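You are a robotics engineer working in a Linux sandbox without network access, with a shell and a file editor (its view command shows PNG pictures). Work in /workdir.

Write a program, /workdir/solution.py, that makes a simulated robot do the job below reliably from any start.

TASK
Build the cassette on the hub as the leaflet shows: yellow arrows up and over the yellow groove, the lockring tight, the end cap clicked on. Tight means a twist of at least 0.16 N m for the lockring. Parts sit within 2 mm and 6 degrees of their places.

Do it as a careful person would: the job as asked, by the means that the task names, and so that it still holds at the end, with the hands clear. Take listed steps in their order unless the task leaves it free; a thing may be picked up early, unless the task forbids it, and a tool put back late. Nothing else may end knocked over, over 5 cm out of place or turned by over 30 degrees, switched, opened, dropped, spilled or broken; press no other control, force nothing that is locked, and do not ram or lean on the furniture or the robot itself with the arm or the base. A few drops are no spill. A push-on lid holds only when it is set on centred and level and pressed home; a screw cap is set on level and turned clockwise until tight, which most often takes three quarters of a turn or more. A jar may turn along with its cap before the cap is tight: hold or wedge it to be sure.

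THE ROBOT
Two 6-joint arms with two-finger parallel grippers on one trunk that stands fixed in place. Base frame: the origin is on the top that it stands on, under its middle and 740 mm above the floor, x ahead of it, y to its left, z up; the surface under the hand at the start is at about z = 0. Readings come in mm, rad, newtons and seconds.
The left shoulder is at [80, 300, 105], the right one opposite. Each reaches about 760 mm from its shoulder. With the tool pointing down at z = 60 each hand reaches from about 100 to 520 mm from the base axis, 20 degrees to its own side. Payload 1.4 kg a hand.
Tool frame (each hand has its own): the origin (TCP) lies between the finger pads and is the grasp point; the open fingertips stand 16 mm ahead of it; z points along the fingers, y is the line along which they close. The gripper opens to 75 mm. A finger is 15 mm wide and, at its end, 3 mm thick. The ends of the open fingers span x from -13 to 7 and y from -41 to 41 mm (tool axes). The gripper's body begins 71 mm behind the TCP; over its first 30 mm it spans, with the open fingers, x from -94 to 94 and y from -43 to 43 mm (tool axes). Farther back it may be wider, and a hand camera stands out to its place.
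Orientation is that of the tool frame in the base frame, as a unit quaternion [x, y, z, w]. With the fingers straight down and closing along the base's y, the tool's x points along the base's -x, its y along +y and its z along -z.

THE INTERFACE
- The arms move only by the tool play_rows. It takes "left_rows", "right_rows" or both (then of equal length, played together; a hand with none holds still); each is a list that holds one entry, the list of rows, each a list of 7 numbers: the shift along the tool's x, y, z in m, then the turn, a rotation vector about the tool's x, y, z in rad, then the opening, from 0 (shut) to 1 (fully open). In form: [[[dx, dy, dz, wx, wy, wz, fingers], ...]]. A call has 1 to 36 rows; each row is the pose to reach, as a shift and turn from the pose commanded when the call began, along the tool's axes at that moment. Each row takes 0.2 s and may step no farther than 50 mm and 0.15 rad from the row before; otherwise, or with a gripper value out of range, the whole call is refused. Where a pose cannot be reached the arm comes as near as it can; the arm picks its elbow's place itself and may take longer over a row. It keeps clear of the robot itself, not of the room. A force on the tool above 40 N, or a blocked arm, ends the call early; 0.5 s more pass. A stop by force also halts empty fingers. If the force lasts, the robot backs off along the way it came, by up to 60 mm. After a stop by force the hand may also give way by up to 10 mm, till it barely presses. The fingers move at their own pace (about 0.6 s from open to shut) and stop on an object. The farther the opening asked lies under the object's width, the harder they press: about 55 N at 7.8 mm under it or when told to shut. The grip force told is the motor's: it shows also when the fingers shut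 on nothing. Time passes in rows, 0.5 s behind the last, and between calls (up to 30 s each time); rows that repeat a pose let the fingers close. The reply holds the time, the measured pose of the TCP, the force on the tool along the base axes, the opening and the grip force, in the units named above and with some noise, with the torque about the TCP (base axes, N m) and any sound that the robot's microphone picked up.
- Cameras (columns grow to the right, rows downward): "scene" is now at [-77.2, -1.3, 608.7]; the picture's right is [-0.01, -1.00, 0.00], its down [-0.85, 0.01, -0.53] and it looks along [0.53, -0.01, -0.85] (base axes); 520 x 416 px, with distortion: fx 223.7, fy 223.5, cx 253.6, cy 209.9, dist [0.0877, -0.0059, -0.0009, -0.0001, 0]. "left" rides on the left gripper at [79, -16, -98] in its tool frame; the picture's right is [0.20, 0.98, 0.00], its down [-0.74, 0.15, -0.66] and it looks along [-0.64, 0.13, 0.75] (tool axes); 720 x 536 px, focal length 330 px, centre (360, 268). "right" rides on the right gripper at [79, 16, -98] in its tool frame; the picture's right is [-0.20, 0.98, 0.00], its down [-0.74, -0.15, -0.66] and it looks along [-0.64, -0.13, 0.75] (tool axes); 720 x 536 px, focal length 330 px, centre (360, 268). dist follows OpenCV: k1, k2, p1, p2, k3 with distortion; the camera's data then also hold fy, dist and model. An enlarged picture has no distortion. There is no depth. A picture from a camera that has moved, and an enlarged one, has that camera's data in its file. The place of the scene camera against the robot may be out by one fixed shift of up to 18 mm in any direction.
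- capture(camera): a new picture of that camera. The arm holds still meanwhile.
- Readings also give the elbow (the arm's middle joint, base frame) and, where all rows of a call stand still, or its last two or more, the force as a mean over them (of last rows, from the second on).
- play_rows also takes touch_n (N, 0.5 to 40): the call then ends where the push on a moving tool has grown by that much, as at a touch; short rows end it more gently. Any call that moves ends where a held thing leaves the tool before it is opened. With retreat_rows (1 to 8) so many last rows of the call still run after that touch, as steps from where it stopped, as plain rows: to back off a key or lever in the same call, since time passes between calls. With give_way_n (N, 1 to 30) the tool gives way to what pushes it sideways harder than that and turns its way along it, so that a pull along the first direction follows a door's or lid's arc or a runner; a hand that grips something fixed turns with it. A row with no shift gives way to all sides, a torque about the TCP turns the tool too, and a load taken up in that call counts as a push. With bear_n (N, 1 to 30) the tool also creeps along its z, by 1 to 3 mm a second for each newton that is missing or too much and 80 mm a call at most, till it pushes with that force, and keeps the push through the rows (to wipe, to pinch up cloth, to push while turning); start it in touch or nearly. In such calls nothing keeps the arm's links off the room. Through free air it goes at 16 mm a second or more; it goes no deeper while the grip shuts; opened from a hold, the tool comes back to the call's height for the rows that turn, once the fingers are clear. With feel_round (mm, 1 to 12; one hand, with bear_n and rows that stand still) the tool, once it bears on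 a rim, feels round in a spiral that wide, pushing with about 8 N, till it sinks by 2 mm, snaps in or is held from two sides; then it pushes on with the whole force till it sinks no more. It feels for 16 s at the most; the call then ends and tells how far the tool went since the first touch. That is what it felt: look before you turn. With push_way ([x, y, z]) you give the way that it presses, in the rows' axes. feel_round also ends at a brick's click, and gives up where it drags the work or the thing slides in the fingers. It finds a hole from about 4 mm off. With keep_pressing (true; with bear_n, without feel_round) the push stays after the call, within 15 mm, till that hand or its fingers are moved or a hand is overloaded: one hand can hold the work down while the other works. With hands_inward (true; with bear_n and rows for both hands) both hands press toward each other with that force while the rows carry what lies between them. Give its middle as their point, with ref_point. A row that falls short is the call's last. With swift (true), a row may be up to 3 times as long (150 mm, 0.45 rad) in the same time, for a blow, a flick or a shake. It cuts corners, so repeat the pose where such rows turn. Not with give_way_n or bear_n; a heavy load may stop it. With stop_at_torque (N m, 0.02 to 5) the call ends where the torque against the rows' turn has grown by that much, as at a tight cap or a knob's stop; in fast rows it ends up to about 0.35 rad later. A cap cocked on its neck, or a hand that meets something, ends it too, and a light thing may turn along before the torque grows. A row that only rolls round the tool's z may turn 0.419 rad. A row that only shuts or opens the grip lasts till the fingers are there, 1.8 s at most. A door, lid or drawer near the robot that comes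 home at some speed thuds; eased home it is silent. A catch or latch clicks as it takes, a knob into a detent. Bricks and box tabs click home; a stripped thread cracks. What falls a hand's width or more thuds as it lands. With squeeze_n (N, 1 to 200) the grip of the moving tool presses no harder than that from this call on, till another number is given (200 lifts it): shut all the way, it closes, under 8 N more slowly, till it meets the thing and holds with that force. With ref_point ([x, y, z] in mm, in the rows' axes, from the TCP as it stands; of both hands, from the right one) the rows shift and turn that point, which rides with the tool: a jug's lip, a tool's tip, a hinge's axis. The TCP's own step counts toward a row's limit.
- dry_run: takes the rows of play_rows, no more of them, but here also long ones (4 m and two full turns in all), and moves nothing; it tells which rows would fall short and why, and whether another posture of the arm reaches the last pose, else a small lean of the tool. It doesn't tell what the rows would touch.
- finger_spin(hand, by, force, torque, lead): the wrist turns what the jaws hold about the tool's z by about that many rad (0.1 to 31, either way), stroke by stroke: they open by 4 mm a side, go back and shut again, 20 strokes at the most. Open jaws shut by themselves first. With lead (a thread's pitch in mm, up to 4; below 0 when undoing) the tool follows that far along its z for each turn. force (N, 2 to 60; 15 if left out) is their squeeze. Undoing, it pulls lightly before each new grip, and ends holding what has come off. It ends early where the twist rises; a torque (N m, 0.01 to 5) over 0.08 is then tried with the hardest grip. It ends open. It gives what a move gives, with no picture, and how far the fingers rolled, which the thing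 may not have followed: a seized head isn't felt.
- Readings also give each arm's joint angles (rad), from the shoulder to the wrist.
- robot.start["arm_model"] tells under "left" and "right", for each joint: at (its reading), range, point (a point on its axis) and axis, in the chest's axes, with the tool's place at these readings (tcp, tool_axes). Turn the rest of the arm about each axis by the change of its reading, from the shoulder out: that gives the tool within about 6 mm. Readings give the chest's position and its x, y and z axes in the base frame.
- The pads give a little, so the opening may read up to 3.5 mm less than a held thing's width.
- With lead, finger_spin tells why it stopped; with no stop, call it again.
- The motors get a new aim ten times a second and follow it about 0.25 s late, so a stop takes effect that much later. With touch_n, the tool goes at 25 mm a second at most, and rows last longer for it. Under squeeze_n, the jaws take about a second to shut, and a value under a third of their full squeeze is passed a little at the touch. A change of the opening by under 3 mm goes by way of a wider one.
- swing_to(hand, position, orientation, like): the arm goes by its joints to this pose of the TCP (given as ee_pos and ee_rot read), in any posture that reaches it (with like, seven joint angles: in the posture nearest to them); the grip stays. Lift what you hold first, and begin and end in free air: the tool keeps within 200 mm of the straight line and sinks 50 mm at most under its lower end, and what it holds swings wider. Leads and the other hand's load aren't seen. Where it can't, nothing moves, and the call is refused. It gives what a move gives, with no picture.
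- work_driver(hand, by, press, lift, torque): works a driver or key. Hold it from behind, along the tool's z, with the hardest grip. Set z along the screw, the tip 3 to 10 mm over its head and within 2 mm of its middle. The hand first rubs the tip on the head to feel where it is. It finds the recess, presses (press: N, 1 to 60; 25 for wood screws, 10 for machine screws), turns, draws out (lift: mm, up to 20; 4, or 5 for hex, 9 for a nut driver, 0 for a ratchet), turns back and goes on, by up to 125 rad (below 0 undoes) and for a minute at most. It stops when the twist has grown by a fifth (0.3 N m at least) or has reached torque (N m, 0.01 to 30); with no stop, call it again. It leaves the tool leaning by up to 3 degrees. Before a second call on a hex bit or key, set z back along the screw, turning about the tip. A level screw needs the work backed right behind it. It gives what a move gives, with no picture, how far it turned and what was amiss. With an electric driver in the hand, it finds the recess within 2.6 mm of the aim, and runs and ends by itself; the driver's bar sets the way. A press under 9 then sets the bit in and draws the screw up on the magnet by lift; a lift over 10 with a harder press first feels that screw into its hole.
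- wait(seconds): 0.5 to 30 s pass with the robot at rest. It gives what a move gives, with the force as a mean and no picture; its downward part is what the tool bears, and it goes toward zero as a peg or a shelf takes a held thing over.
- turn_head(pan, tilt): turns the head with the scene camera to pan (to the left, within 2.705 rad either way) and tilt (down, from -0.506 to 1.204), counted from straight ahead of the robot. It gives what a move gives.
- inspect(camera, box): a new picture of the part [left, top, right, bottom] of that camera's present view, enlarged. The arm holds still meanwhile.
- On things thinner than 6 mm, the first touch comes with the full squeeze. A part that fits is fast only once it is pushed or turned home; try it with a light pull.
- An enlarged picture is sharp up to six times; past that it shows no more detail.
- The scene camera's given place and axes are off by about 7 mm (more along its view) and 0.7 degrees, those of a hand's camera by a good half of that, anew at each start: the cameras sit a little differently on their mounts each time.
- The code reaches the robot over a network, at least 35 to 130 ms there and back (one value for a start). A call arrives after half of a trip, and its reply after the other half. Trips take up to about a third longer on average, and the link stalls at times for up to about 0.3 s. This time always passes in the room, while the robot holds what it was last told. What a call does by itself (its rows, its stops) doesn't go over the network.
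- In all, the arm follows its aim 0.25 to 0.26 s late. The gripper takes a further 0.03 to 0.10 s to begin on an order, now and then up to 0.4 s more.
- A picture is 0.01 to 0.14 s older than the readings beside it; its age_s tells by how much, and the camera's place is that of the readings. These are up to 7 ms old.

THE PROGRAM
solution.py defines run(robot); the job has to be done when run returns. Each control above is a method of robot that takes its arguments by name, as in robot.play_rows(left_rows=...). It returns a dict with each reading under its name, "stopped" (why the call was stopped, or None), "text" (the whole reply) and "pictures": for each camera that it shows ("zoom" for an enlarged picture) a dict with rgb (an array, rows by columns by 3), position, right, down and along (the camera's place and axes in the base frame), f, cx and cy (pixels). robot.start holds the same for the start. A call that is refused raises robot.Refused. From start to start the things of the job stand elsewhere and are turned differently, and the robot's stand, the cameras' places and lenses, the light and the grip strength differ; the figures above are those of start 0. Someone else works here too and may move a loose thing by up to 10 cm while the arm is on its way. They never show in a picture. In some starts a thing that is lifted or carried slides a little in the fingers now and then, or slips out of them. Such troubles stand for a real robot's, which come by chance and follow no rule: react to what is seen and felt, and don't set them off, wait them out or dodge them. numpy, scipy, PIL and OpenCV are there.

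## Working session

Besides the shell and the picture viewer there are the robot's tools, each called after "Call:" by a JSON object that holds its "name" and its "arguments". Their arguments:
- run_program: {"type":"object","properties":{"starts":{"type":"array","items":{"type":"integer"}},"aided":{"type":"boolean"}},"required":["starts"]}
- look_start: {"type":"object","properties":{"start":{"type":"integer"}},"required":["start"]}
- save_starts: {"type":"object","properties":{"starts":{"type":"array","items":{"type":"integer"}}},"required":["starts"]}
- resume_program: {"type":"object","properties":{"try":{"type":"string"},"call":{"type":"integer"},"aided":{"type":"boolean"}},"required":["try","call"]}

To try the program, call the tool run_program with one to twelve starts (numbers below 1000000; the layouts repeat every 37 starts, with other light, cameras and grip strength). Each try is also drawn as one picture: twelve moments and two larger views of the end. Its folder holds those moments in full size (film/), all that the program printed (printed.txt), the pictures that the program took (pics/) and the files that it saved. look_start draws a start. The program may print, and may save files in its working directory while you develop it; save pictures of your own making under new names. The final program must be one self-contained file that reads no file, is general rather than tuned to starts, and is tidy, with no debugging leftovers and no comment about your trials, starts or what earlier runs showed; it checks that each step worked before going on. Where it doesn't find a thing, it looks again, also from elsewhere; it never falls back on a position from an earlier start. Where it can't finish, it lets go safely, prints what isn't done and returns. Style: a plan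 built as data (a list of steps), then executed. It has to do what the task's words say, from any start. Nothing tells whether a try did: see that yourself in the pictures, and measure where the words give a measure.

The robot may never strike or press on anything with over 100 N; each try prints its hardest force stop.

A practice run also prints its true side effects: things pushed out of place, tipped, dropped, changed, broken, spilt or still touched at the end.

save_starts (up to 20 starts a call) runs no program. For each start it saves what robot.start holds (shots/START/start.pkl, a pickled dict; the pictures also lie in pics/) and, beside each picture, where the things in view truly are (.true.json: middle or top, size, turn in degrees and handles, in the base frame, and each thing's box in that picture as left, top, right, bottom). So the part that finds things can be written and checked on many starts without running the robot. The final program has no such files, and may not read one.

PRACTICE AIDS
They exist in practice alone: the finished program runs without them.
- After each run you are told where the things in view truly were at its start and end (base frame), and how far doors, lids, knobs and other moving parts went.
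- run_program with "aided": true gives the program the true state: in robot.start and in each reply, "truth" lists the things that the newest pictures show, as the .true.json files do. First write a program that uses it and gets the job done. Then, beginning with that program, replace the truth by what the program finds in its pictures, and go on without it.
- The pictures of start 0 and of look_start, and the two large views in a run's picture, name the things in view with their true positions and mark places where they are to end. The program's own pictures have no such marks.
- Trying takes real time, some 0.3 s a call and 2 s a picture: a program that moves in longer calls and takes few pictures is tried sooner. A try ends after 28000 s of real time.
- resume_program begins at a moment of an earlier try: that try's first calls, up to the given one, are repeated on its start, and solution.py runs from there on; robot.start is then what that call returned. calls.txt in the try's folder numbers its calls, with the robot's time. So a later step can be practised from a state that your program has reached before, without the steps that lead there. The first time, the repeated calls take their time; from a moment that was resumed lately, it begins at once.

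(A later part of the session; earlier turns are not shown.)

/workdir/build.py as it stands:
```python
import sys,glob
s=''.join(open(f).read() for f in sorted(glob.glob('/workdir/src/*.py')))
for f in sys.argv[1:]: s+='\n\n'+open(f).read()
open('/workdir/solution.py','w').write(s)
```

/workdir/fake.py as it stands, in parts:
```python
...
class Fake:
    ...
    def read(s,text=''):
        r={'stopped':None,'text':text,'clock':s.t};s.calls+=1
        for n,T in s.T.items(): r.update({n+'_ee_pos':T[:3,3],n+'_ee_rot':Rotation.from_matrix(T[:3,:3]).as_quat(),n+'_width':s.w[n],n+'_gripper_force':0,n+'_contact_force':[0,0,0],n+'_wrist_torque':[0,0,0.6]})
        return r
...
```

```bash
cd /workdir && ls && cat drop.py && wc -l src/*.py
```

```text
G.pkl
aik.py
ba1.py
build.py
dev.py
devlog.py
drop.py
eng.py
f1.py
f2.py
f3.py
f4.py
f5.py
f6.py
f7.py
fake.py
fm.npy
g1.py
g2.py
g3.py
lib0.py
load.py
mont.py
old
p1.py
pics
r1.py
r2.py
resume.txt
runs
shots
sm.py
solution.py
src
start0
sub.py
t.py
t10.py
t11.py
t12.py
t13.py
t14.py
t15.py
t16.py
t17.py
t2.py
t3.py
t4.py
t5.py
t6.py
t7.py
t8.py
t9.py
top.py
x1.py
x10.py
x11.py
x2.py
x3.py
x4.py
x5.py
x6.py
x7.py
x8.py
x9.py
# dev only: lets go of some parts on the way, and carries on after a failed step
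_follow=Arm.follow;DROPS={}
def follow(self,postures,opening=None):
    part=self.held
    if part and part.name in DROPS and self.cell.at[0]!='clear_away':
        stops=[self.aim]+[self.tool.reading_for(q) for q in postures];aims=np.vstack([self.ramp(a,b,42) for a,b in zip(stops,stops[1:])])
        if len(aims)>6:
            k=int(DROPS.pop(part.name)*(len(aims)-3))
            if k: self.play(aims[:k])
            self.play(np.linspace(self.aim,aims[k],3),self.width+8)
            self.held=None;part.attach(self.cell.table,spread(0,0));part.lost=True;self.fingers_to(0)
            note('DROP',part.name,part.pose()[:3,3]);print(SPY.n,'DROP',part.name,part.pose()[:3,3].round(),'t',clock());raise Missing(part,'was dropped')
    return _follow(self,postures,opening)
Arm.follow=follow
def run(robot):
    t=time.time();r=np.random.default_rng(int(np.asarray(robot.start['pictures']['scene']['rgb']).sum()))
    for n in [f'{k}-tooth sprocket' for k in [*r.choice([25,23,21,19,17,15],2,False),r.choice([14,13,12,11])]]+[f'spacer {r.integers(1,8)}',r.choice(['lockring','end cap'])]: DROPS[str(n)]=r.random()
    j=Job(spy(robot));bad=0
    try:
        for step in PLAN:
            if not j.perform(*step):
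                print('GAVE UP',j.at);bad+=1
                if bad>1: break
    finally: finish();print('real',round(time.time()-t),'clock',clock())
   190 src/a_math.py
   119 src/b_belief.py
   280 src/c_shapes.py
   279 src/d_vision.py
   226 src/e_arm.py
   190 src/f_cell.py
   113 src/g_survey.py
    84 src/h_grips.py
   446 src/i_handling.py
   173 src/j_stacking.py
   176 src/k_finding.py
    75 src/l_closing.py
   169 src/m_job.py
  2520 total
```

```bash
cd /workdir && cp -r src old/src_031 && python build.py devlog.py drop.py && python -c "import ast;ast.parse(open('solution.py').read());print('ok')" && df -h /workdir | tail -1
```

```text
ok
/dev/vda        252G   19G   63G  24% /
```

Call:
{"name": "run_program", "arguments": {"starts": [65,56,46,48,94,121,80,60]}}

```text
start 65: the program ran to its end; ended at 1950 s after 1151 calls; force stops 0; side effects: none; picture: runs/031_start65/film.png
truly, at the start (base frame, mm): twenty-five tooth sprocket middle [387.0, -7.0, 61.0], turned 90.0 degrees; cassette spacer middle [256.0, -460.0, 25.0], turned -90.0 degrees; twenty-three tooth sprocket middle [388.0, -122.0, 57.0], turned 90.0 degrees; cassette spacer middle [256.0, -600.0, 25.0], turned -90.0 degrees; twenty-one tooth sprocket middle [333.0, -122.0, 53.0], turned 90.0 degrees; cassette spacer middle [328.0, -390.0, 25.0], turned -90.0 degrees; nineteen tooth sprocket middle [278.0, -7.0, 49.0], turned 90.0 degrees; cassette spacer middle [328.0, -530.0, 25.0], turned -90.0 degrees; seventeen tooth sprocket middle [333.0, -7.0, 44.0], turned 90.0 degrees; cassette spacer middle [400.0, -390.0, 25.0], turned -90.0 degrees; fifteen tooth sprocket middle [278.0, -122.0, 40.0], turned 90.0 degrees; cassette spacer middle [400.0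, -530.0, 25.0], turned -90.0 degrees; fourteen tooth sprocket middle [328.0, -460.0, 25.0], turned -122.0 degrees; cassette spacer middle [400.0, -600.0, 25.0], turned -90.0 degrees; thirteen tooth sprocket middle [256.0, -390.0, 25.0], turned -99.0 degrees; twelve tooth sprocket middle [328.0, -600.0, 26.0], turned -76.0 degrees
truly, at the end (base frame, mm): twenty-five tooth sprocket middle [348.0, -280.0, 107.0], turned -90.0 degrees; twenty-three tooth sprocket middle [348.0, -280.0, 111.0], turned -90.0 degrees; twenty-one tooth sprocket middle [348.0, -280.0, 115.0], turned -90.0 degrees; nineteen tooth sprocket middle [348.0, -280.0, 119.0], turned -90.0 degrees; seventeen tooth sprocket middle [348.0, -280.0, 123.0], turned -90.0 degrees; fifteen tooth sprocket middle [348.0, -280.0, 127.0], turned -90.0 degrees; fourteen tooth sprocket middle [348.0, -280.0, 130.0], turned -90.0 degrees; cassette spacer middle [348.0, -280.0, 132.0], turned -110.0 degrees; thirteen tooth sprocket middle [348.0, -280.0, 134.0], turned -90.0 degrees; twelve tooth sprocket middle [348.0, -280.0, 137.0], turned -90.0 degrees; eleven tooth sprocket middle [348.0, -280.0, 141.0], turned -90.0 degrees; lockring middle [50.0, -409.0, 6.0], turned -67.0 degrees; axle end cap middle [348.0, -280.0, 153.0], turned 131.0 degrees; dust shield middle [276.0, 252.0, 21.0], turned -90.0 degrees; pulley bush middle [310.0, 235.0, 23.0], turned -90.0 degrees; dust shield middle [276.0, 214.0, 21.0], turned -90.0 degrees
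324 DROP 19-tooth sprocket [325.  59. 134.] t 500.6
324 mount the 19-tooth sprocket was dropped thread_on/pick_up/fetch/pass_on/hand_over/go/travel/follow
414 DROP 17-tooth sprocket [363.   4. 120.] t 640.6
414 mount the 17-tooth sprocket was dropped thread_on/pick_up/fetch/pass_on/hand_over/go/travel/follow
508 DROP spacer 5 [ 388. -358.  152.] t 785.2
508 mount the spacer 5 was dropped thread_on/bring/go/travel/follow
627 DROP 14-tooth sprocket [ 377. -347.  258.] t 966.8
627 mount the 14-tooth sprocket was dropped thread_on/bring/go/travel/follow
647 mount the 14-tooth sprocket has slipped out of the fingers thread_on/pick_up/scoop/pass_on/hand_over/go/travel/follow/follow/play/play
688 mount the arrow of the 14-tooth sprocket is not in sight thread_on/pick_up/scoop/read_in_hand
735 mount the arrow of the 14-tooth sprocket is not in sight thread_on/pick_up/scoop/read_in_hand
966 DROP lockring [ 285. -414.  267.] t 1512.1
966 screw_on the lockring was dropped thread_on/bring/post_watch/go/travel/follow
1010 screw_on the lockring is not to be found lies_on_hub/find
1058 screw_on the lockring is not to be found lies_on_hub/find
1081 screw_on the lockring is not where it was thread_on/pick_up/stand_up/take/grasp/spot
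1107 screw_on the right arm was stopped on its way thread_on/pick_up/fetch/take/approach/go/travel
GAVE UP ('screw_on', 'lockring')
1120 click_on the right arm was stopped on its way thread_on/pick_up/fetch/take/approach/go/travel
real 3831 clock 1949.6

start 56: the program ran to its end; ended at 1697 s after 1105 calls; force stops 0; side effects: none; picture: runs/031_start56/film.png
truly, at the start (base frame, mm): twenty-five tooth sprocket middle [387.0, -107.0, 61.0], turned 90.0 degrees; cassette spacer middle [256.0, -560.0, 25.0], turned -90.0 degrees; twenty-three tooth sprocket middle [388.0, -222.0, 57.0], turned 90.0 degrees; cassette spacer middle [256.0, -700.0, 25.0], turned -90.0 degrees; twenty-one tooth sprocket middle [333.0, -222.0, 53.0], turned 90.0 degrees; cassette spacer middle [328.0, -490.0, 25.0], turned -90.0 degrees; nineteen tooth sprocket middle [278.0, -107.0, 49.0], turned 90.0 degrees; cassette spacer middle [328.0, -630.0, 25.0], turned -90.0 degrees; seventeen tooth sprocket middle [333.0, -107.0, 44.0], turned 90.0 degrees; cassette spacer middle [400.0, -490.0, 25.0], turned -90.0 degrees; fifteen tooth sprocket middle [278.0, -222.0, 40.0], turned 90.0 degrees; cassette spacer middle [400.0, -630.0, 25.0], turned -90.0 degrees; fourteen tooth sprocket middle [328.0, -560.0, 25.0], turned -122.0 degrees; cassette spacer middle [400.0, -700.0, 25.0], turned -90.0 degrees; thirteen tooth sprocket middle [256.0, -490.0, 25.0], turned -99.0 degrees; twelve tooth sprocket middle [328.0, -700.0, 26.0], turned -76.0 degrees
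truly, at the end (base frame, mm): twenty-five tooth sprocket middle [348.0, -380.0, 107.0], turned -90.0 degrees; twenty-three tooth sprocket middle [348.0, -380.0, 111.0], turned -90.0 degrees; cassette spacer middle [348.0, -380.0, 127.0], turned -79.0 degrees; twenty-one tooth sprocket middle [348.0, -380.0, 115.0], turned -90.0 degrees; nineteen tooth sprocket middle [333.0, -207.0, 20.0], turned 8.0 degrees; cassette spacer middle [348.0, -380.0, 119.0], turned -10.0 degrees; seventeen tooth sprocket middle [348.0, -380.0, 121.0], turned -90.0 degrees; fifteen tooth sprocket middle [348.0, -380.0, 125.0], turned -90.0 degrees; fourteen tooth sprocket middle [348.0, -380.0, 129.0], turned -89.0 degrees; cassette spacer middle [348.0, -380.0, 131.0], turned -89.0 degrees; thirteen tooth sprocket middle [348.0, -380.0, 133.0], turned -90.0 degrees; twelve tooth sprocket middle [348.0, -380.0, 136.0], turned -90.0 degrees; eleven tooth sprocket middle [348.0, -380.0, 140.0], turned -90.0 degrees; lockring middle [348.0, -380.0, 145.0], turned -41.0 degrees; axle end cap middle [370.0, -450.0, 10.0], turned -91.0 degrees; leaflet middle [623.0, -385.0, 133.0], turned -92.0 degrees
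205 DROP 23-tooth sprocket [ 402. -148.  170.] t 303.0
205 mount the 23-tooth sprocket was dropped thread_on/pick_up/fetch/pass_on/hand_over/go/travel/follow
220 mount the 23-tooth sprocket has slipped out of the fingers thread_on/pick_up/scoop/take/glide/play/play
286 DROP spacer 2 [ 379. -502.  142.] t 432.6
286 mount the spacer 2 was dropped thread_on/bring/go/travel/follow
442 DROP 19-tooth sprocket [ 334. -143.  168.] t 698.4
442 mount the 19-tooth sprocket was dropped thread_on/pick_up/fetch/pass_on/hand_over/go/travel/follow
455 mount the 19-tooth sprocket is not where it was thread_on/pick_up/scoop/take/grasp
470 mount the 19-tooth sprocket is not where it was thread_on/pick_up/scoop/take/grasp
488 mount the 19-tooth sprocket is not where it was thread_on/pick_up/scoop/take/grasp
506 mount the 19-tooth sprocket is not where it was thread_on/pick_up/scoop/take/grasp
GAVE UP ('mount', '19')
768 DROP 12-tooth sprocket [ 368. -534.  159.] t 1174.7
768 mount the 12-tooth sprocket was dropped thread_on/bring/go/travel/follow
1093 DROP end cap [ 427. -485.  141.] t 1667.8
1093 click_on the end cap was dropped thread_on/bring/go/travel/follow
1096 click_on the end cap is out of reach thread_on/pick_up/stand_up
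1099 click_on the end cap is out of reach thread_on/pick_up/stand_up
1102 click_on the end cap is out of reach thread_on/pick_up/stand_up
1105 click_on the end cap is out of reach thread_on/pick_up/stand_up
GAVE UP ('click_on', 'end cap')
real 3422 clock 1696.7

start 46: the program ran to its end; ended at 1154 s after 566 calls; force stops 0; side effects: none; picture: runs/031_start46/film.png
truly, at the start (base frame, mm): twenty-five tooth sprocket middle [387.0, 243.0, 61.0], turned 90.0 degrees; cassette spacer middle [256.0, -210.0, 25.0], turned -90.0 degrees; twenty-three tooth sprocket middle [388.0, 128.0, 57.0], turned 90.0 degrees; cassette spacer middle [256.0, -350.0, 25.0], turned -90.0 degrees; twenty-one tooth sprocket middle [333.0, 128.0, 53.0], turned 90.0 degrees; cassette spacer middle [328.0, -140.0, 25.0], turned -90.0 degrees; nineteen tooth sprocket middle [278.0, 243.0, 49.0], turned 90.0 degrees; cassette spacer middle [328.0, -280.0, 25.0], turned -90.0 degrees; seventeen tooth sprocket middle [333.0, 243.0, 44.0], turned 90.0 degrees; cassette spacer middle [400.0, -140.0, 25.0], turned -90.0 degrees; fifteen tooth sprocket middle [278.0, 128.0, 40.0], turned 90.0 degrees; cassette spacer middle [400.0, -280.0, 25.0], turned -90.0 degrees; fourteen tooth sprocket middle [328.0, -210.0, 25.0], turned -122.0 degrees; cassette spacer middle [400.0, -350.0, 25.0], turned -90.0 degrees; thirteen tooth sprocket middle [256.0, -140.0, 25.0], turned -99.0 degrees; twelve tooth sprocket middle [328.0, -350.0, 26.0], turned -76.0 degrees
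truly, at the end (base frame, mm): twenty-five tooth sprocket middle [348.0, -30.0, 107.0], turned -90.0 degrees; twenty-three tooth sprocket middle [348.0, -30.0, 111.0], turned -91.0 degrees; cassette spacer middle [256.0, -350.0, 25.0], turned -90.0 degrees; twenty-one tooth sprocket middle [348.0, -30.0, 115.0], turned -90.0 degrees; nineteen tooth sprocket middle [348.0, -30.0, 119.0], turned -90.0 degrees; cassette spacer middle [348.0, -30.0, 121.0], turned -110.0 degrees; seventeen tooth sprocket middle [333.0, 242.0, 44.0], turned 90.0 degrees; fifteen tooth sprocket middle [278.0, 128.0, 40.0], turned 90.0 degrees; cassette spacer middle [400.0, -280.0, 25.0], turned -90.0 degrees; fourteen tooth sprocket middle [328.0, -210.0, 25.0], turned -122.0 degrees; cassette spacer middle [400.0, -350.0, 25.0], turned -90.0 degrees; thirteen tooth sprocket middle [256.0, -140.0, 25.0], turned -99.0 degrees; twelve tooth sprocket middle [328.0, -350.0, 26.0], turned -76.0 degrees; eleven tooth sprocket middle [256.0, -280.0, 26.0], turned -53.0 degrees; lockring middle [196.0, 10.0, 6.0], turned -76.0 degrees; hex driver middle [418.0, 397.0, 76.0], turned -90.0 degrees
75 clear_away the end cap is not where it was stand_up/take/grasp
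83 clear_away the end cap is not where it was stand_up/take/grasp/spot
86 clear_away the end cap is out of reach stand_up
89 clear_away the end cap is out of reach stand_up
92 clear_away the end cap is out of reach stand_up
GAVE UP ('clear_away', 'end cap')
126 DROP 25-tooth sprocket [437. 193.  99.] t 208.3
126 mount the 25-tooth sprocket was dropped thread_on/bring/go/travel/follow
195 DROP spacer 1 [ 331. -141.   62.] t 325.0
195 mount the spacer 1 was dropped thread_on/bring/go/travel/follow
439 DROP 17-tooth sprocket [341. 239.  72.] t 715.5
439 mount the 17-tooth sprocket was dropped thread_on/bring/go/travel/follow
474 mount the 17-tooth sprocket is not to be found lies_on_hub/find
504 mount the 17-tooth sprocket is not to be found lies_on_hub/find
534 mount the 17-tooth sprocket is not to be found lies_on_hub/find
566 mount the 17-tooth sprocket is not to be found lies_on_hub/find
GAVE UP ('mount', '17')
real 2098 clock 1154.0

start 48: the program ran to its end; ended at 1702 s after 1086 calls; force stops 3, the hardest at 40 N; side effects: none; picture: runs/031_start48/film.png
truly, at the start (base frame, mm): twenty-five tooth sprocket middle [387.0, 243.0, 61.0], turned 90.0 degrees; cassette spacer middle [256.0, -210.0, 25.0], turned -90.0 degrees; twenty-three tooth sprocket middle [388.0, 128.0, 57.0], turned 90.0 degrees; cassette spacer middle [256.0, -350.0, 25.0], turned -90.0 degrees; twenty-one tooth sprocket middle [333.0, 128.0, 53.0], turned 90.0 degrees; cassette spacer middle [328.0, -140.0, 25.0], turned -90.0 degrees; nineteen tooth sprocket middle [278.0, 243.0, 49.0], turned 90.0 degrees; cassette spacer middle [328.0, -280.0, 25.0], turned -90.0 degrees; seventeen tooth sprocket middle [333.0, 243.0, 44.0], turned 90.0 degrees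; cassette spacer middle [400.0, -140.0, 25.0], turned -90.0 degrees; fifteen tooth sprocket middle [278.0, 128.0, 40.0], turned 90.0 degrees; cassette spacer middle [400.0, -280.0, 25.0], turned -90.0 degrees; fourteen tooth sprocket middle [328.0, -210.0, 25.0], turned -122.0 degrees; cassette spacer middle [400.0, -350.0, 25.0], turned -90.0 degrees; thirteen tooth sprocket middle [256.0, -140.0, 25.0], turned -99.0 degrees; twelve tooth sprocket middle [328.0, -350.0, 26.0], turned -76.0 degrees
truly, at the end (base frame, mm): twenty-five tooth sprocket middle [348.0, -30.0, 107.0], turned -90.0 degrees; twenty-three tooth sprocket middle [348.0, -30.0, 111.0], turned -90.0 degrees; twenty-one tooth sprocket middle [348.0, -30.0, 115.0], turned -90.0 degrees; nineteen tooth sprocket middle [348.0, -30.0, 119.0], turned -90.0 degrees; seventeen tooth sprocket middle [348.0, -30.0, 123.0], turned -90.0 degrees; fifteen tooth sprocket middle [348.0, -30.0, 126.0], turned -89.0 degrees; fourteen tooth sprocket middle [348.0, -30.0, 130.0], turned -90.0 degrees; cassette spacer middle [348.0, -30.0, 132.0], turned -70.0 degrees; thirteen tooth sprocket middle [348.0, -30.0, 134.0], turned -90.0 degrees; twelve tooth sprocket middle [348.0, -30.0, 137.0], turned -90.0 degrees; eleven tooth sprocket middle [348.0, -90.0, 10.0], turned -160.0 degrees; lockring middle [348.0, -30.0, 145.0], turned -39.0 degrees; axle end cap middle [348.0, -30.0, 153.0], turned -91.0 degrees; hex driver middle [418.0, 397.0, 76.0], turned -90.0 degrees; dust shield middle [276.0, 426.0, 21.0], turned -90.0 degrees; dust shield middle [276.0, 388.0, 21.0], turned -90.0 degrees
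257 DROP 19-tooth sprocket [369. -38. 222.] t 404.3
257 mount the 19-tooth sprocket was dropped thread_on/bring/go/travel/follow
270 mount the 19-tooth sprocket has slipped out of the fingers thread_on/pick_up/scoop/take/glide/play/play
286 mount the 19-tooth sprocket has slipped out of the fingers thread_on/pick_up/scoop/take/glide/play/play
304 mount the 19-tooth sprocket is not where it was thread_on/pick_up/scoop/take/grasp
454 DROP 15-tooth sprocket [349.  -3. 256.] t 706.1
454 mount the 15-tooth sprocket was dropped thread_on/bring/go/travel/follow
520 DROP spacer 6 [ 260. -345.   60.] t 823.2
520 mount the spacer 6 was dropped thread_on/bring/go/travel/follow
664 DROP 11-tooth sprocket [352. -82. 188.] t 1022.6
664 mount the 11-tooth sprocket was dropped thread_on/bring/go/travel/follow
680 mount the 11-tooth sprocket is not where it was thread_on/pick_up/scoop/spot
714  ( the 11-tooth sprocket is not where it was pass_on/hand_over/spot )
717  ( the 11-tooth sprocket is not where it was pass_on/hand_over/spot )
720  ( the 11-tooth sprocket is not where it was pass_on/hand_over/spot )
720 mount the 11-tooth sprocket cannot be brought into a good grip thread_on/pick_up/scoop/pass_on
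755 mount the 11-tooth sprocket is not where it was thread_on/pick_up/scoop/spot
790  ( the 11-tooth sprocket is not where it was pass_on/hand_over/spot )
793  ( the 11-tooth sprocket is not where it was pass_on/hand_over/spot )
799  ( the 11-tooth sprocket is not where it was pass_on/hand_over/approach/spot )
799 mount the 11-tooth sprocket cannot be brought into a good grip thread_on/pick_up/scoop/pass_on
GAVE UP ('mount', '11')
822 DROP lockring [ 474. -292.   70.] t 1320.8
822 screw_on the lockring was dropped thread_on/bring/go/travel/follow
real 3165 clock 1701.8

start 94: the program ran to its end; ended at 1951 s after 1056 calls; force stops 0; side effects: none; picture: runs/031_start94/film.png
truly, at the start (base frame, mm): twenty-five tooth sprocket middle [387.0, 243.0, 61.0], turned 90.0 degrees; cassette spacer middle [256.0, -210.0, 25.0], turned -90.0 degrees; twenty-three tooth sprocket middle [388.0, 128.0, 57.0], turned 90.0 degrees; cassette spacer middle [256.0, -350.0, 25.0], turned -90.0 degrees; twenty-one tooth sprocket middle [333.0, 128.0, 53.0], turned 90.0 degrees; cassette spacer middle [328.0, -140.0, 25.0], turned -90.0 degrees; nineteen tooth sprocket middle [278.0, 243.0, 49.0], turned 90.0 degrees; cassette spacer middle [328.0, -280.0, 25.0], turned -90.0 degrees; seventeen tooth sprocket middle [333.0, 243.0, 44.0], turned 90.0 degrees; cassette spacer middle [400.0, -140.0, 25.0], turned -90.0 degrees; fifteen tooth sprocket middle [278.0, 128.0, 40.0], turned 90.0 degrees; cassette spacer middle [400.0, -280.0, 25.0], turned -90.0 degrees; fourteen tooth sprocket middle [328.0, -210.0, 25.0], turned -122.0 degrees; cassette spacer middle [400.0, -350.0, 25.0], turned -90.0 degrees; thirteen tooth sprocket middle [256.0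, -140.0, 25.0], turned -99.0 degrees; twelve tooth sprocket middle [328.0, -350.0, 26.0], turned -76.0 degrees
truly, at the end (base frame, mm): twenty-five tooth sprocket middle [348.0, -30.0, 107.0], turned -90.0 degrees; twenty-three tooth sprocket middle [348.0, -30.0, 111.0], turned -90.0 degrees; twenty-one tooth sprocket middle [348.0, -30.0, 115.0], turned -90.0 degrees; nineteen tooth sprocket middle [348.0, -30.0, 119.0], turned -90.0 degrees; seventeen tooth sprocket middle [654.0, 175.0, 4.0], turned 103.0 degrees; fifteen tooth sprocket middle [348.0, -30.0, 125.0], turned -90.0 degrees; fourteen tooth sprocket middle [348.0, -30.0, 129.0], turned -90.0 degrees; cassette spacer middle [348.0, -30.0, 131.0], turned -70.0 degrees; thirteen tooth sprocket middle [348.0, -30.0, 133.0], turned -90.0 degrees; twelve tooth sprocket middle [348.0, -30.0, 136.0], turned -90.0 degrees; eleven tooth sprocket middle [348.0, -30.0, 139.0], turned -90.0 degrees; lockring middle [348.0, -30.0, 145.0], turned 70.0 degrees; axle end cap middle [348.0, -30.0, 154.0], turned -106.0 degrees; hex driver middle [418.0, 397.0, 76.0], turned -90.0 degrees; dust shield middle [276.0, 426.0, 21.0], turned -90.0 degrees; dust shield middle [276.0, 388.0, 21.0], turned -90.0 degrees
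112 DROP spacer 1 [ 319. -135.  166.] t 177.8
112 mount the spacer 1 was dropped thread_on/bring/go/travel/follow
288 DROP 19-tooth sprocket [332. 107. 149.] t 501.8
288 mount the 19-tooth sprocket was dropped thread_on/bring/go/travel/follow
379 DROP 17-tooth sprocket [432. 132. 157.] t 632.0
379 mount the 17-tooth sprocket was dropped thread_on/bring/go/travel/follow
414 mount the 17-tooth sprocket is not to be found lies_on_hub/find
453 mount the 17-tooth sprocket is not to be found lies_on_hub/find
488 mount the 17-tooth sprocket is not to be found lies_on_hub/find
536 mount the 17-tooth sprocket is not to be found lies_on_hub/find
GAVE UP ('mount', '17')
631 DROP 14-tooth sprocket [371. -65. 233.] t 1329.7
631 mount the 14-tooth sprocket was dropped thread_on/bring/go/travel/follow
822 DROP lockring [ 450. -177.   97.] t 1600.5
822 screw_on the lockring was dropped thread_on/bring/go/travel/follow
real 3641 clock 1951.3

start 121: the program ran to its end; ended at 1462 s after 792 calls; force stops 0; side effects: none; picture: runs/031_start121/film.png
truly, at the start (base frame, mm): twenty-five tooth sprocket middle [387.0, 244.0, 61.0], turned 90.0 degrees; cassette spacer middle [256.0, -210.0, 25.0], turned -90.0 degrees; twenty-three tooth sprocket middle [388.0, 128.0, 57.0], turned 90.0 degrees; cassette spacer middle [256.0, -350.0, 25.0], turned -90.0 degrees; twenty-one tooth sprocket middle [333.0, 128.0, 53.0], turned 90.0 degrees; cassette spacer middle [328.0, -140.0, 25.0], turned -90.0 degrees; nineteen tooth sprocket middle [278.0, 243.0, 49.0], turned 90.0 degrees; cassette spacer middle [328.0, -280.0, 25.0], turned -90.0 degrees; seventeen tooth sprocket middle [333.0, 243.0, 44.0], turned 90.0 degrees; cassette spacer middle [400.0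, -140.0, 25.0], turned -90.0 degrees; fifteen tooth sprocket middle [278.0, 128.0, 40.0], turned 90.0 degrees; cassette spacer middle [400.0, -280.0, 25.0], turned -90.0 degrees; fourteen tooth sprocket middle [328.0, -210.0, 25.0], turned -122.0 degrees; cassette spacer middle [400.0, -350.0, 25.0], turned -90.0 degrees; thirteen tooth sprocket middle [256.0, -140.0, 25.0], turned -99.0 degrees; twelve tooth sprocket middle [328.0, -350.0, 26.0], turned -76.0 degrees
truly, at the end (base frame, mm): twenty-five tooth sprocket middle [348.0, -30.0, 107.0], turned -90.0 degrees; twenty-three tooth sprocket middle [348.0, -30.0, 111.0], turned -90.0 degrees; twenty-one tooth sprocket middle [348.0, -30.0, 115.0], turned -90.0 degrees; nineteen tooth sprocket middle [348.0, -30.0, 119.0], turned -90.0 degrees; seventeen tooth sprocket middle [603.0, 181.0, 4.0], turned -174.0 degrees; fifteen tooth sprocket middle [348.0, -30.0, 125.0], turned -90.0 degrees; fourteen tooth sprocket middle [348.0, -30.0, 129.0], turned -90.0 degrees; thirteen tooth sprocket middle [348.0, -30.0, 133.0], turned -90.0 degrees; twelve tooth sprocket middle [400.0, -211.0, 10.0], turned -94.0 degrees; eleven tooth sprocket middle [256.0, -280.0, 26.0], turned -53.0 degrees; lockring middle [162.0, -81.0, 6.0], turned -171.0 degrees; axle end cap middle [435.0, 219.0, 9.0], turned 88.0 degrees; leaflet middle [618.0, 8.0, 133.0], turned -92.0 degrees; hex driver middle [418.0, 397.0, 76.0], turned -90.0 degrees; dust shield middle [276.0, 388.0, 21.0], turned -90.0 degrees; lower pulley middle [358.0, 407.0, 22.0], turned -90.0 degrees
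114  ( the left arm does not reach far enough thread_on/thread/settle/aims_for )
117  ( the left arm does not reach far enough thread_on/bring/go/posture )
362 DROP 19-tooth sprocket [391. -20. 214.] t 560.9
362 mount the 19-tooth sprocket was dropped thread_on/bring/go/travel/follow
449 DROP 17-tooth sprocket [360. -20. 233.] t 697.9
449 mount the 17-tooth sprocket was dropped thread_on/bring/go/travel/follow
479 mount the 17-tooth sprocket is not to be found lies_on_hub/find
509 mount the 17-tooth sprocket is not to be found lies_on_hub/find
541 mount the 17-tooth sprocket is not to be found lies_on_hub/find
573 mount the 17-tooth sprocket is not to be found lies_on_hub/find
GAVE UP ('mount', '17')
594 DROP spacer 5 [ 409. -129.  143.] t 1171.8
594 mount the spacer 5 was dropped thread_on/bring/go/travel/follow
600 mount the spacer 5 is not where it was thread_on/pick_up/fetch/take/grasp/spot
779 DROP 12-tooth sprocket [ 392. -208.  143.] t 1433.8
779 mount the 12-tooth sprocket was dropped thread_on/bring/go/travel/follow
782 mount the 12-tooth sprocket is out of reach thread_on/pick_up/scoop
786 mount the 12-tooth sprocket is out of reach thread_on/pick_up/scoop
789 mount the 12-tooth sprocket is out of reach thread_on/pick_up/scoop
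792 mount the 12-tooth sprocket is out of reach thread_on/pick_up/scoop
GAVE UP ('mount', '12')
real 2827 clock 1459.5

start 80: the program ran to its end; ended at 1608 s after 847 calls; force stops 0; side effects: none; picture: runs/031_start80/film.png
truly, at the start (base frame, mm): twenty-five tooth sprocket middle [337.0, -107.0, 61.0], turned 90.0 degrees; cassette spacer middle [206.0, -560.0, 25.0], turned -90.0 degrees; twenty-three tooth sprocket middle [338.0, -222.0, 57.0], turned 90.0 degrees; cassette spacer middle [206.0, -700.0, 25.0], turned -90.0 degrees; twenty-one tooth sprocket middle [283.0, -222.0, 53.0], turned 90.0 degrees; nineteen tooth sprocket middle [228.0, -107.0, 49.0], turned 90.0 degrees; cassette spacer middle [278.0, -630.0, 25.0], turned -90.0 degrees; seventeen tooth sprocket middle [283.0, -107.0, 44.0], turned 90.0 degrees; cassette spacer middle [350.0, -490.0, 25.0], turned -90.0 degrees; fifteen tooth sprocket middle [228.0, -222.0, 40.0], turned 90.0 degrees; cassette spacer middle [350.0, -630.0, 25.0], turned -90.0 degrees; fourteen tooth sprocket middle [278.0, -560.0, 25.0], turned -122.0 degrees; cassette spacer middle [350.0, -700.0, 25.0], turned -90.0 degrees; thirteen tooth sprocket middle [206.0, -490.0, 25.0], turned -99.0 degrees; twelve tooth sprocket middle [278.0, -700.0, 26.0], turned -76.0 degrees; eleven tooth sprocket middle [206.0, -630.0, 26.0], turned -53.0 degrees
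truly, at the end (base frame, mm): cassette spacer middle [206.0, -700.0, 25.0], turned -90.0 degrees; twenty-one tooth sprocket middle [286.0, -259.0, 52.0], turned 86.0 degrees; fifteen tooth sprocket middle [151.0, -101.0, 1.0], turned -120.0 degrees; twelve tooth sprocket middle [278.0, -700.0, 26.0], turned -76.0 degrees; eleven tooth sprocket middle [206.0, -630.0, 26.0], turned -53.0 degrees; lockring middle [445.0, -519.0, 10.0], turned -62.0 degrees; dust shield middle [226.0, 38.0, 21.0], turned -90.0 degrees; dust shield middle [226.0, 76.0, 21.0], turned -90.0 degrees; pulley bush middle [260.0, 55.0, 23.0], turned -90.0 degrees; dust shield middle [226.0, 114.0, 21.0], turned -90.0 degrees; lower pulley middle [308.0, 57.0, 22.0], turned -90.0 degrees; pulley bush middle [260.0, 135.0, 23.0], turned -90.0 degrees; dust shield middle [226.0, 152.0, 21.0], turned -90.0 degrees; hex driver middle [369.0, 47.0, 76.0], turned -90.0 degrees; upper pulley middle [308.0, 135.0, 22.0], turned -90.0 degrees; pulley bolt middle [366.0, 110.0, 22.0], turned -90.0 degrees
263 DROP 21-tooth sprocket [ 299. -204.   86.] t 418.8
263 mount the 21-tooth sprocket was dropped thread_on/pick_up/fetch/pass_on/hand_over/go/travel/follow
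292 mount the 21-tooth sprocket is not to be found lies_on_hub/find
323 mount the 21-tooth sprocket is not to be found lies_on_hub/find
357 mount the 21-tooth sprocket is not to be found lies_on_hub/find
388 mount the 21-tooth sprocket is not to be found lies_on_hub/find
GAVE UP ('mount', '21')
405 DROP spacer 3 [ 273. -498.  117.] t 844.1
405 mount the spacer 3 was dropped thread_on/bring/go/travel/follow
659 DROP 15-tooth sprocket [ 376. -123.  212.] t 1252.7
659 mount the 15-tooth sprocket was dropped thread_on/pick_up/fetch/pass_on/hand_over/go/travel/follow
698 mount the arrow of the 15-tooth sprocket is not in sight thread_on/pick_up/scoop/read_in_hand
744 mount the arrow of the 15-tooth sprocket is not in sight thread_on/pick_up/scoop/read_in_hand
793 mount the arrow of the 15-tooth sprocket is not in sight thread_on/pick_up/scoop/read_in_hand
839 mount the arrow of the 15-tooth sprocket is not in sight thread_on/pick_up/scoop/read_in_hand
GAVE UP ('mount', '15')
real 2979 clock 1608.0

start 60: the program ran to its end; ended at 1751 s after 1106 calls; force stops 0; side effects: none; picture: runs/031_start60/film.png
truly, at the start (base frame, mm): twenty-five tooth sprocket middle [387.0, 243.0, 61.0], turned 90.0 degrees; cassette spacer middle [256.0, -210.0, 25.0], turned -90.0 degrees; twenty-three tooth sprocket middle [388.0, 128.0, 57.0], turned 90.0 degrees; cassette spacer middle [256.0, -350.0, 25.0], turned -90.0 degrees; twenty-one tooth sprocket middle [333.0, 128.0, 53.0], turned 90.0 degrees; cassette spacer middle [328.0, -140.0, 25.0], turned -90.0 degrees; nineteen tooth sprocket middle [278.0, 243.0, 49.0], turned 90.0 degrees; cassette spacer middle [328.0, -280.0, 25.0], turned -90.0 degrees; seventeen tooth sprocket middle [333.0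, 243.0, 44.0], turned 90.0 degrees; cassette spacer middle [400.0, -140.0, 25.0], turned -90.0 degrees; fifteen tooth sprocket middle [278.0, 128.0, 40.0], turned 90.0 degrees; cassette spacer middle [400.0, -280.0, 25.0], turned -90.0 degrees; fourteen tooth sprocket middle [328.0, -210.0, 25.0], turned -122.0 degrees; cassette spacer middle [400.0, -350.0, 25.0], turned -90.0 degrees; thirteen tooth sprocket middle [256.0, -140.0, 25.0], turned -99.0 degrees; twelve tooth sprocket middle [328.0, -350.0, 26.0], turned -76.0 degrees
truly, at the end (base frame, mm): twenty-five tooth sprocket middle [348.0, -30.0, 107.0], turned -90.0 degrees; twenty-three tooth sprocket middle [348.0, -30.0, 111.0], turned -90.0 degrees; twenty-one tooth sprocket middle [348.0, -30.0, 115.0], turned -90.0 degrees; nineteen tooth sprocket middle [348.0, -30.0, 119.0], turned -90.0 degrees; seventeen tooth sprocket middle [348.0, -30.0, 123.0], turned -90.0 degrees; fifteen tooth sprocket middle [348.0, -30.0, 126.0], turned -90.0 degrees; fourteen tooth sprocket middle [158.0, -126.0, 1.0], turned -127.0 degrees; thirteen tooth sprocket middle [348.0, -30.0, 133.0], turned -90.0 degrees; twelve tooth sprocket middle [348.0, -30.0, 136.0], turned -90.0 degrees; eleven tooth sprocket middle [348.0, -30.0, 139.0], turned -90.0 degrees; lockring middle [158.0, -127.0, 8.0], turned -26.0 degrees; axle end cap middle [186.0, -56.0, 8.0], turned -12.0 degrees; leaflet middle [600.0, -24.0, 133.0], turned -94.0 degrees; hex driver middle [418.0, 397.0, 76.0], turned -90.0 degrees; dust shield middle [276.0, 388.0, 21.0], turned -90.0 degrees; lower pulley middle [358.0, 407.0, 22.0], turned -90.0 degrees
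177  ( the 23-tooth sprocket is not where it was pass_on/hand_over/approach/spot )
254  ( the 23-tooth sprocket does not go on the hub thread_on/thread )
329 DROP 21-tooth sprocket [377. -50. 189.] t 478.5
329 mount the 21-tooth sprocket was dropped thread_on/bring/go/travel/follow
347 mount the 21-tooth sprocket has slipped out of the fingers thread_on/pick_up/scoop/pass_on/hand_over/go/travel/follow/follow/play/play
416 DROP spacer 3 [367. -51. 240.] t 621.5
416 mount the spacer 3 was dropped thread_on/bring/go/travel/follow
557 DROP 17-tooth sprocket [408. 142. 103.] t 841.0
557 mount the 17-tooth sprocket was dropped thread_on/bring/go/travel/follow
713 DROP 14-tooth sprocket [379. -78. 237.] t 1099.2
713 mount the 14-tooth sprocket was dropped thread_on/bring/go/travel/follow
764 mount the arrow of the 14-tooth sprocket is not in sight thread_on/pick_up/scoop/read_in_hand
813 mount the arrow of the 14-tooth sprocket is not in sight thread_on/pick_up/scoop/read_in_hand
860 mount the arrow of the 14-tooth sprocket is not in sight thread_on/pick_up/scoop/read_in_hand
906 mount the arrow of the 14-tooth sprocket is not in sight thread_on/pick_up/scoop/read_in_hand
GAVE UP ('mount', '14')
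1044 DROP lockring [ 441. -379.   82.] t 1639.6
1044 screw_on the lockring was dropped thread_on/bring/go/travel/follow
1050 screw_on the lockring is not where it was thread_on/pick_up/fetch/take/grasp/spot
1074  ( the lockring is not where it was thread_on/bring/watch/watch )
1080  ( the lockring is not where it was thread_on/bring/watch/watch )
1086 screw_on the lockring is not where it was thread_on/bring/watch/watch
1100 screw_on the lockring is not where it was thread_on/pick_up/fetch/take/grasp/spot
1106 screw_on the lockring is not where it was thread_on/pick_up/fetch/take/grasp/spot
GAVE UP ('screw_on', 'lockring')
real 3560 clock 1750.1
```

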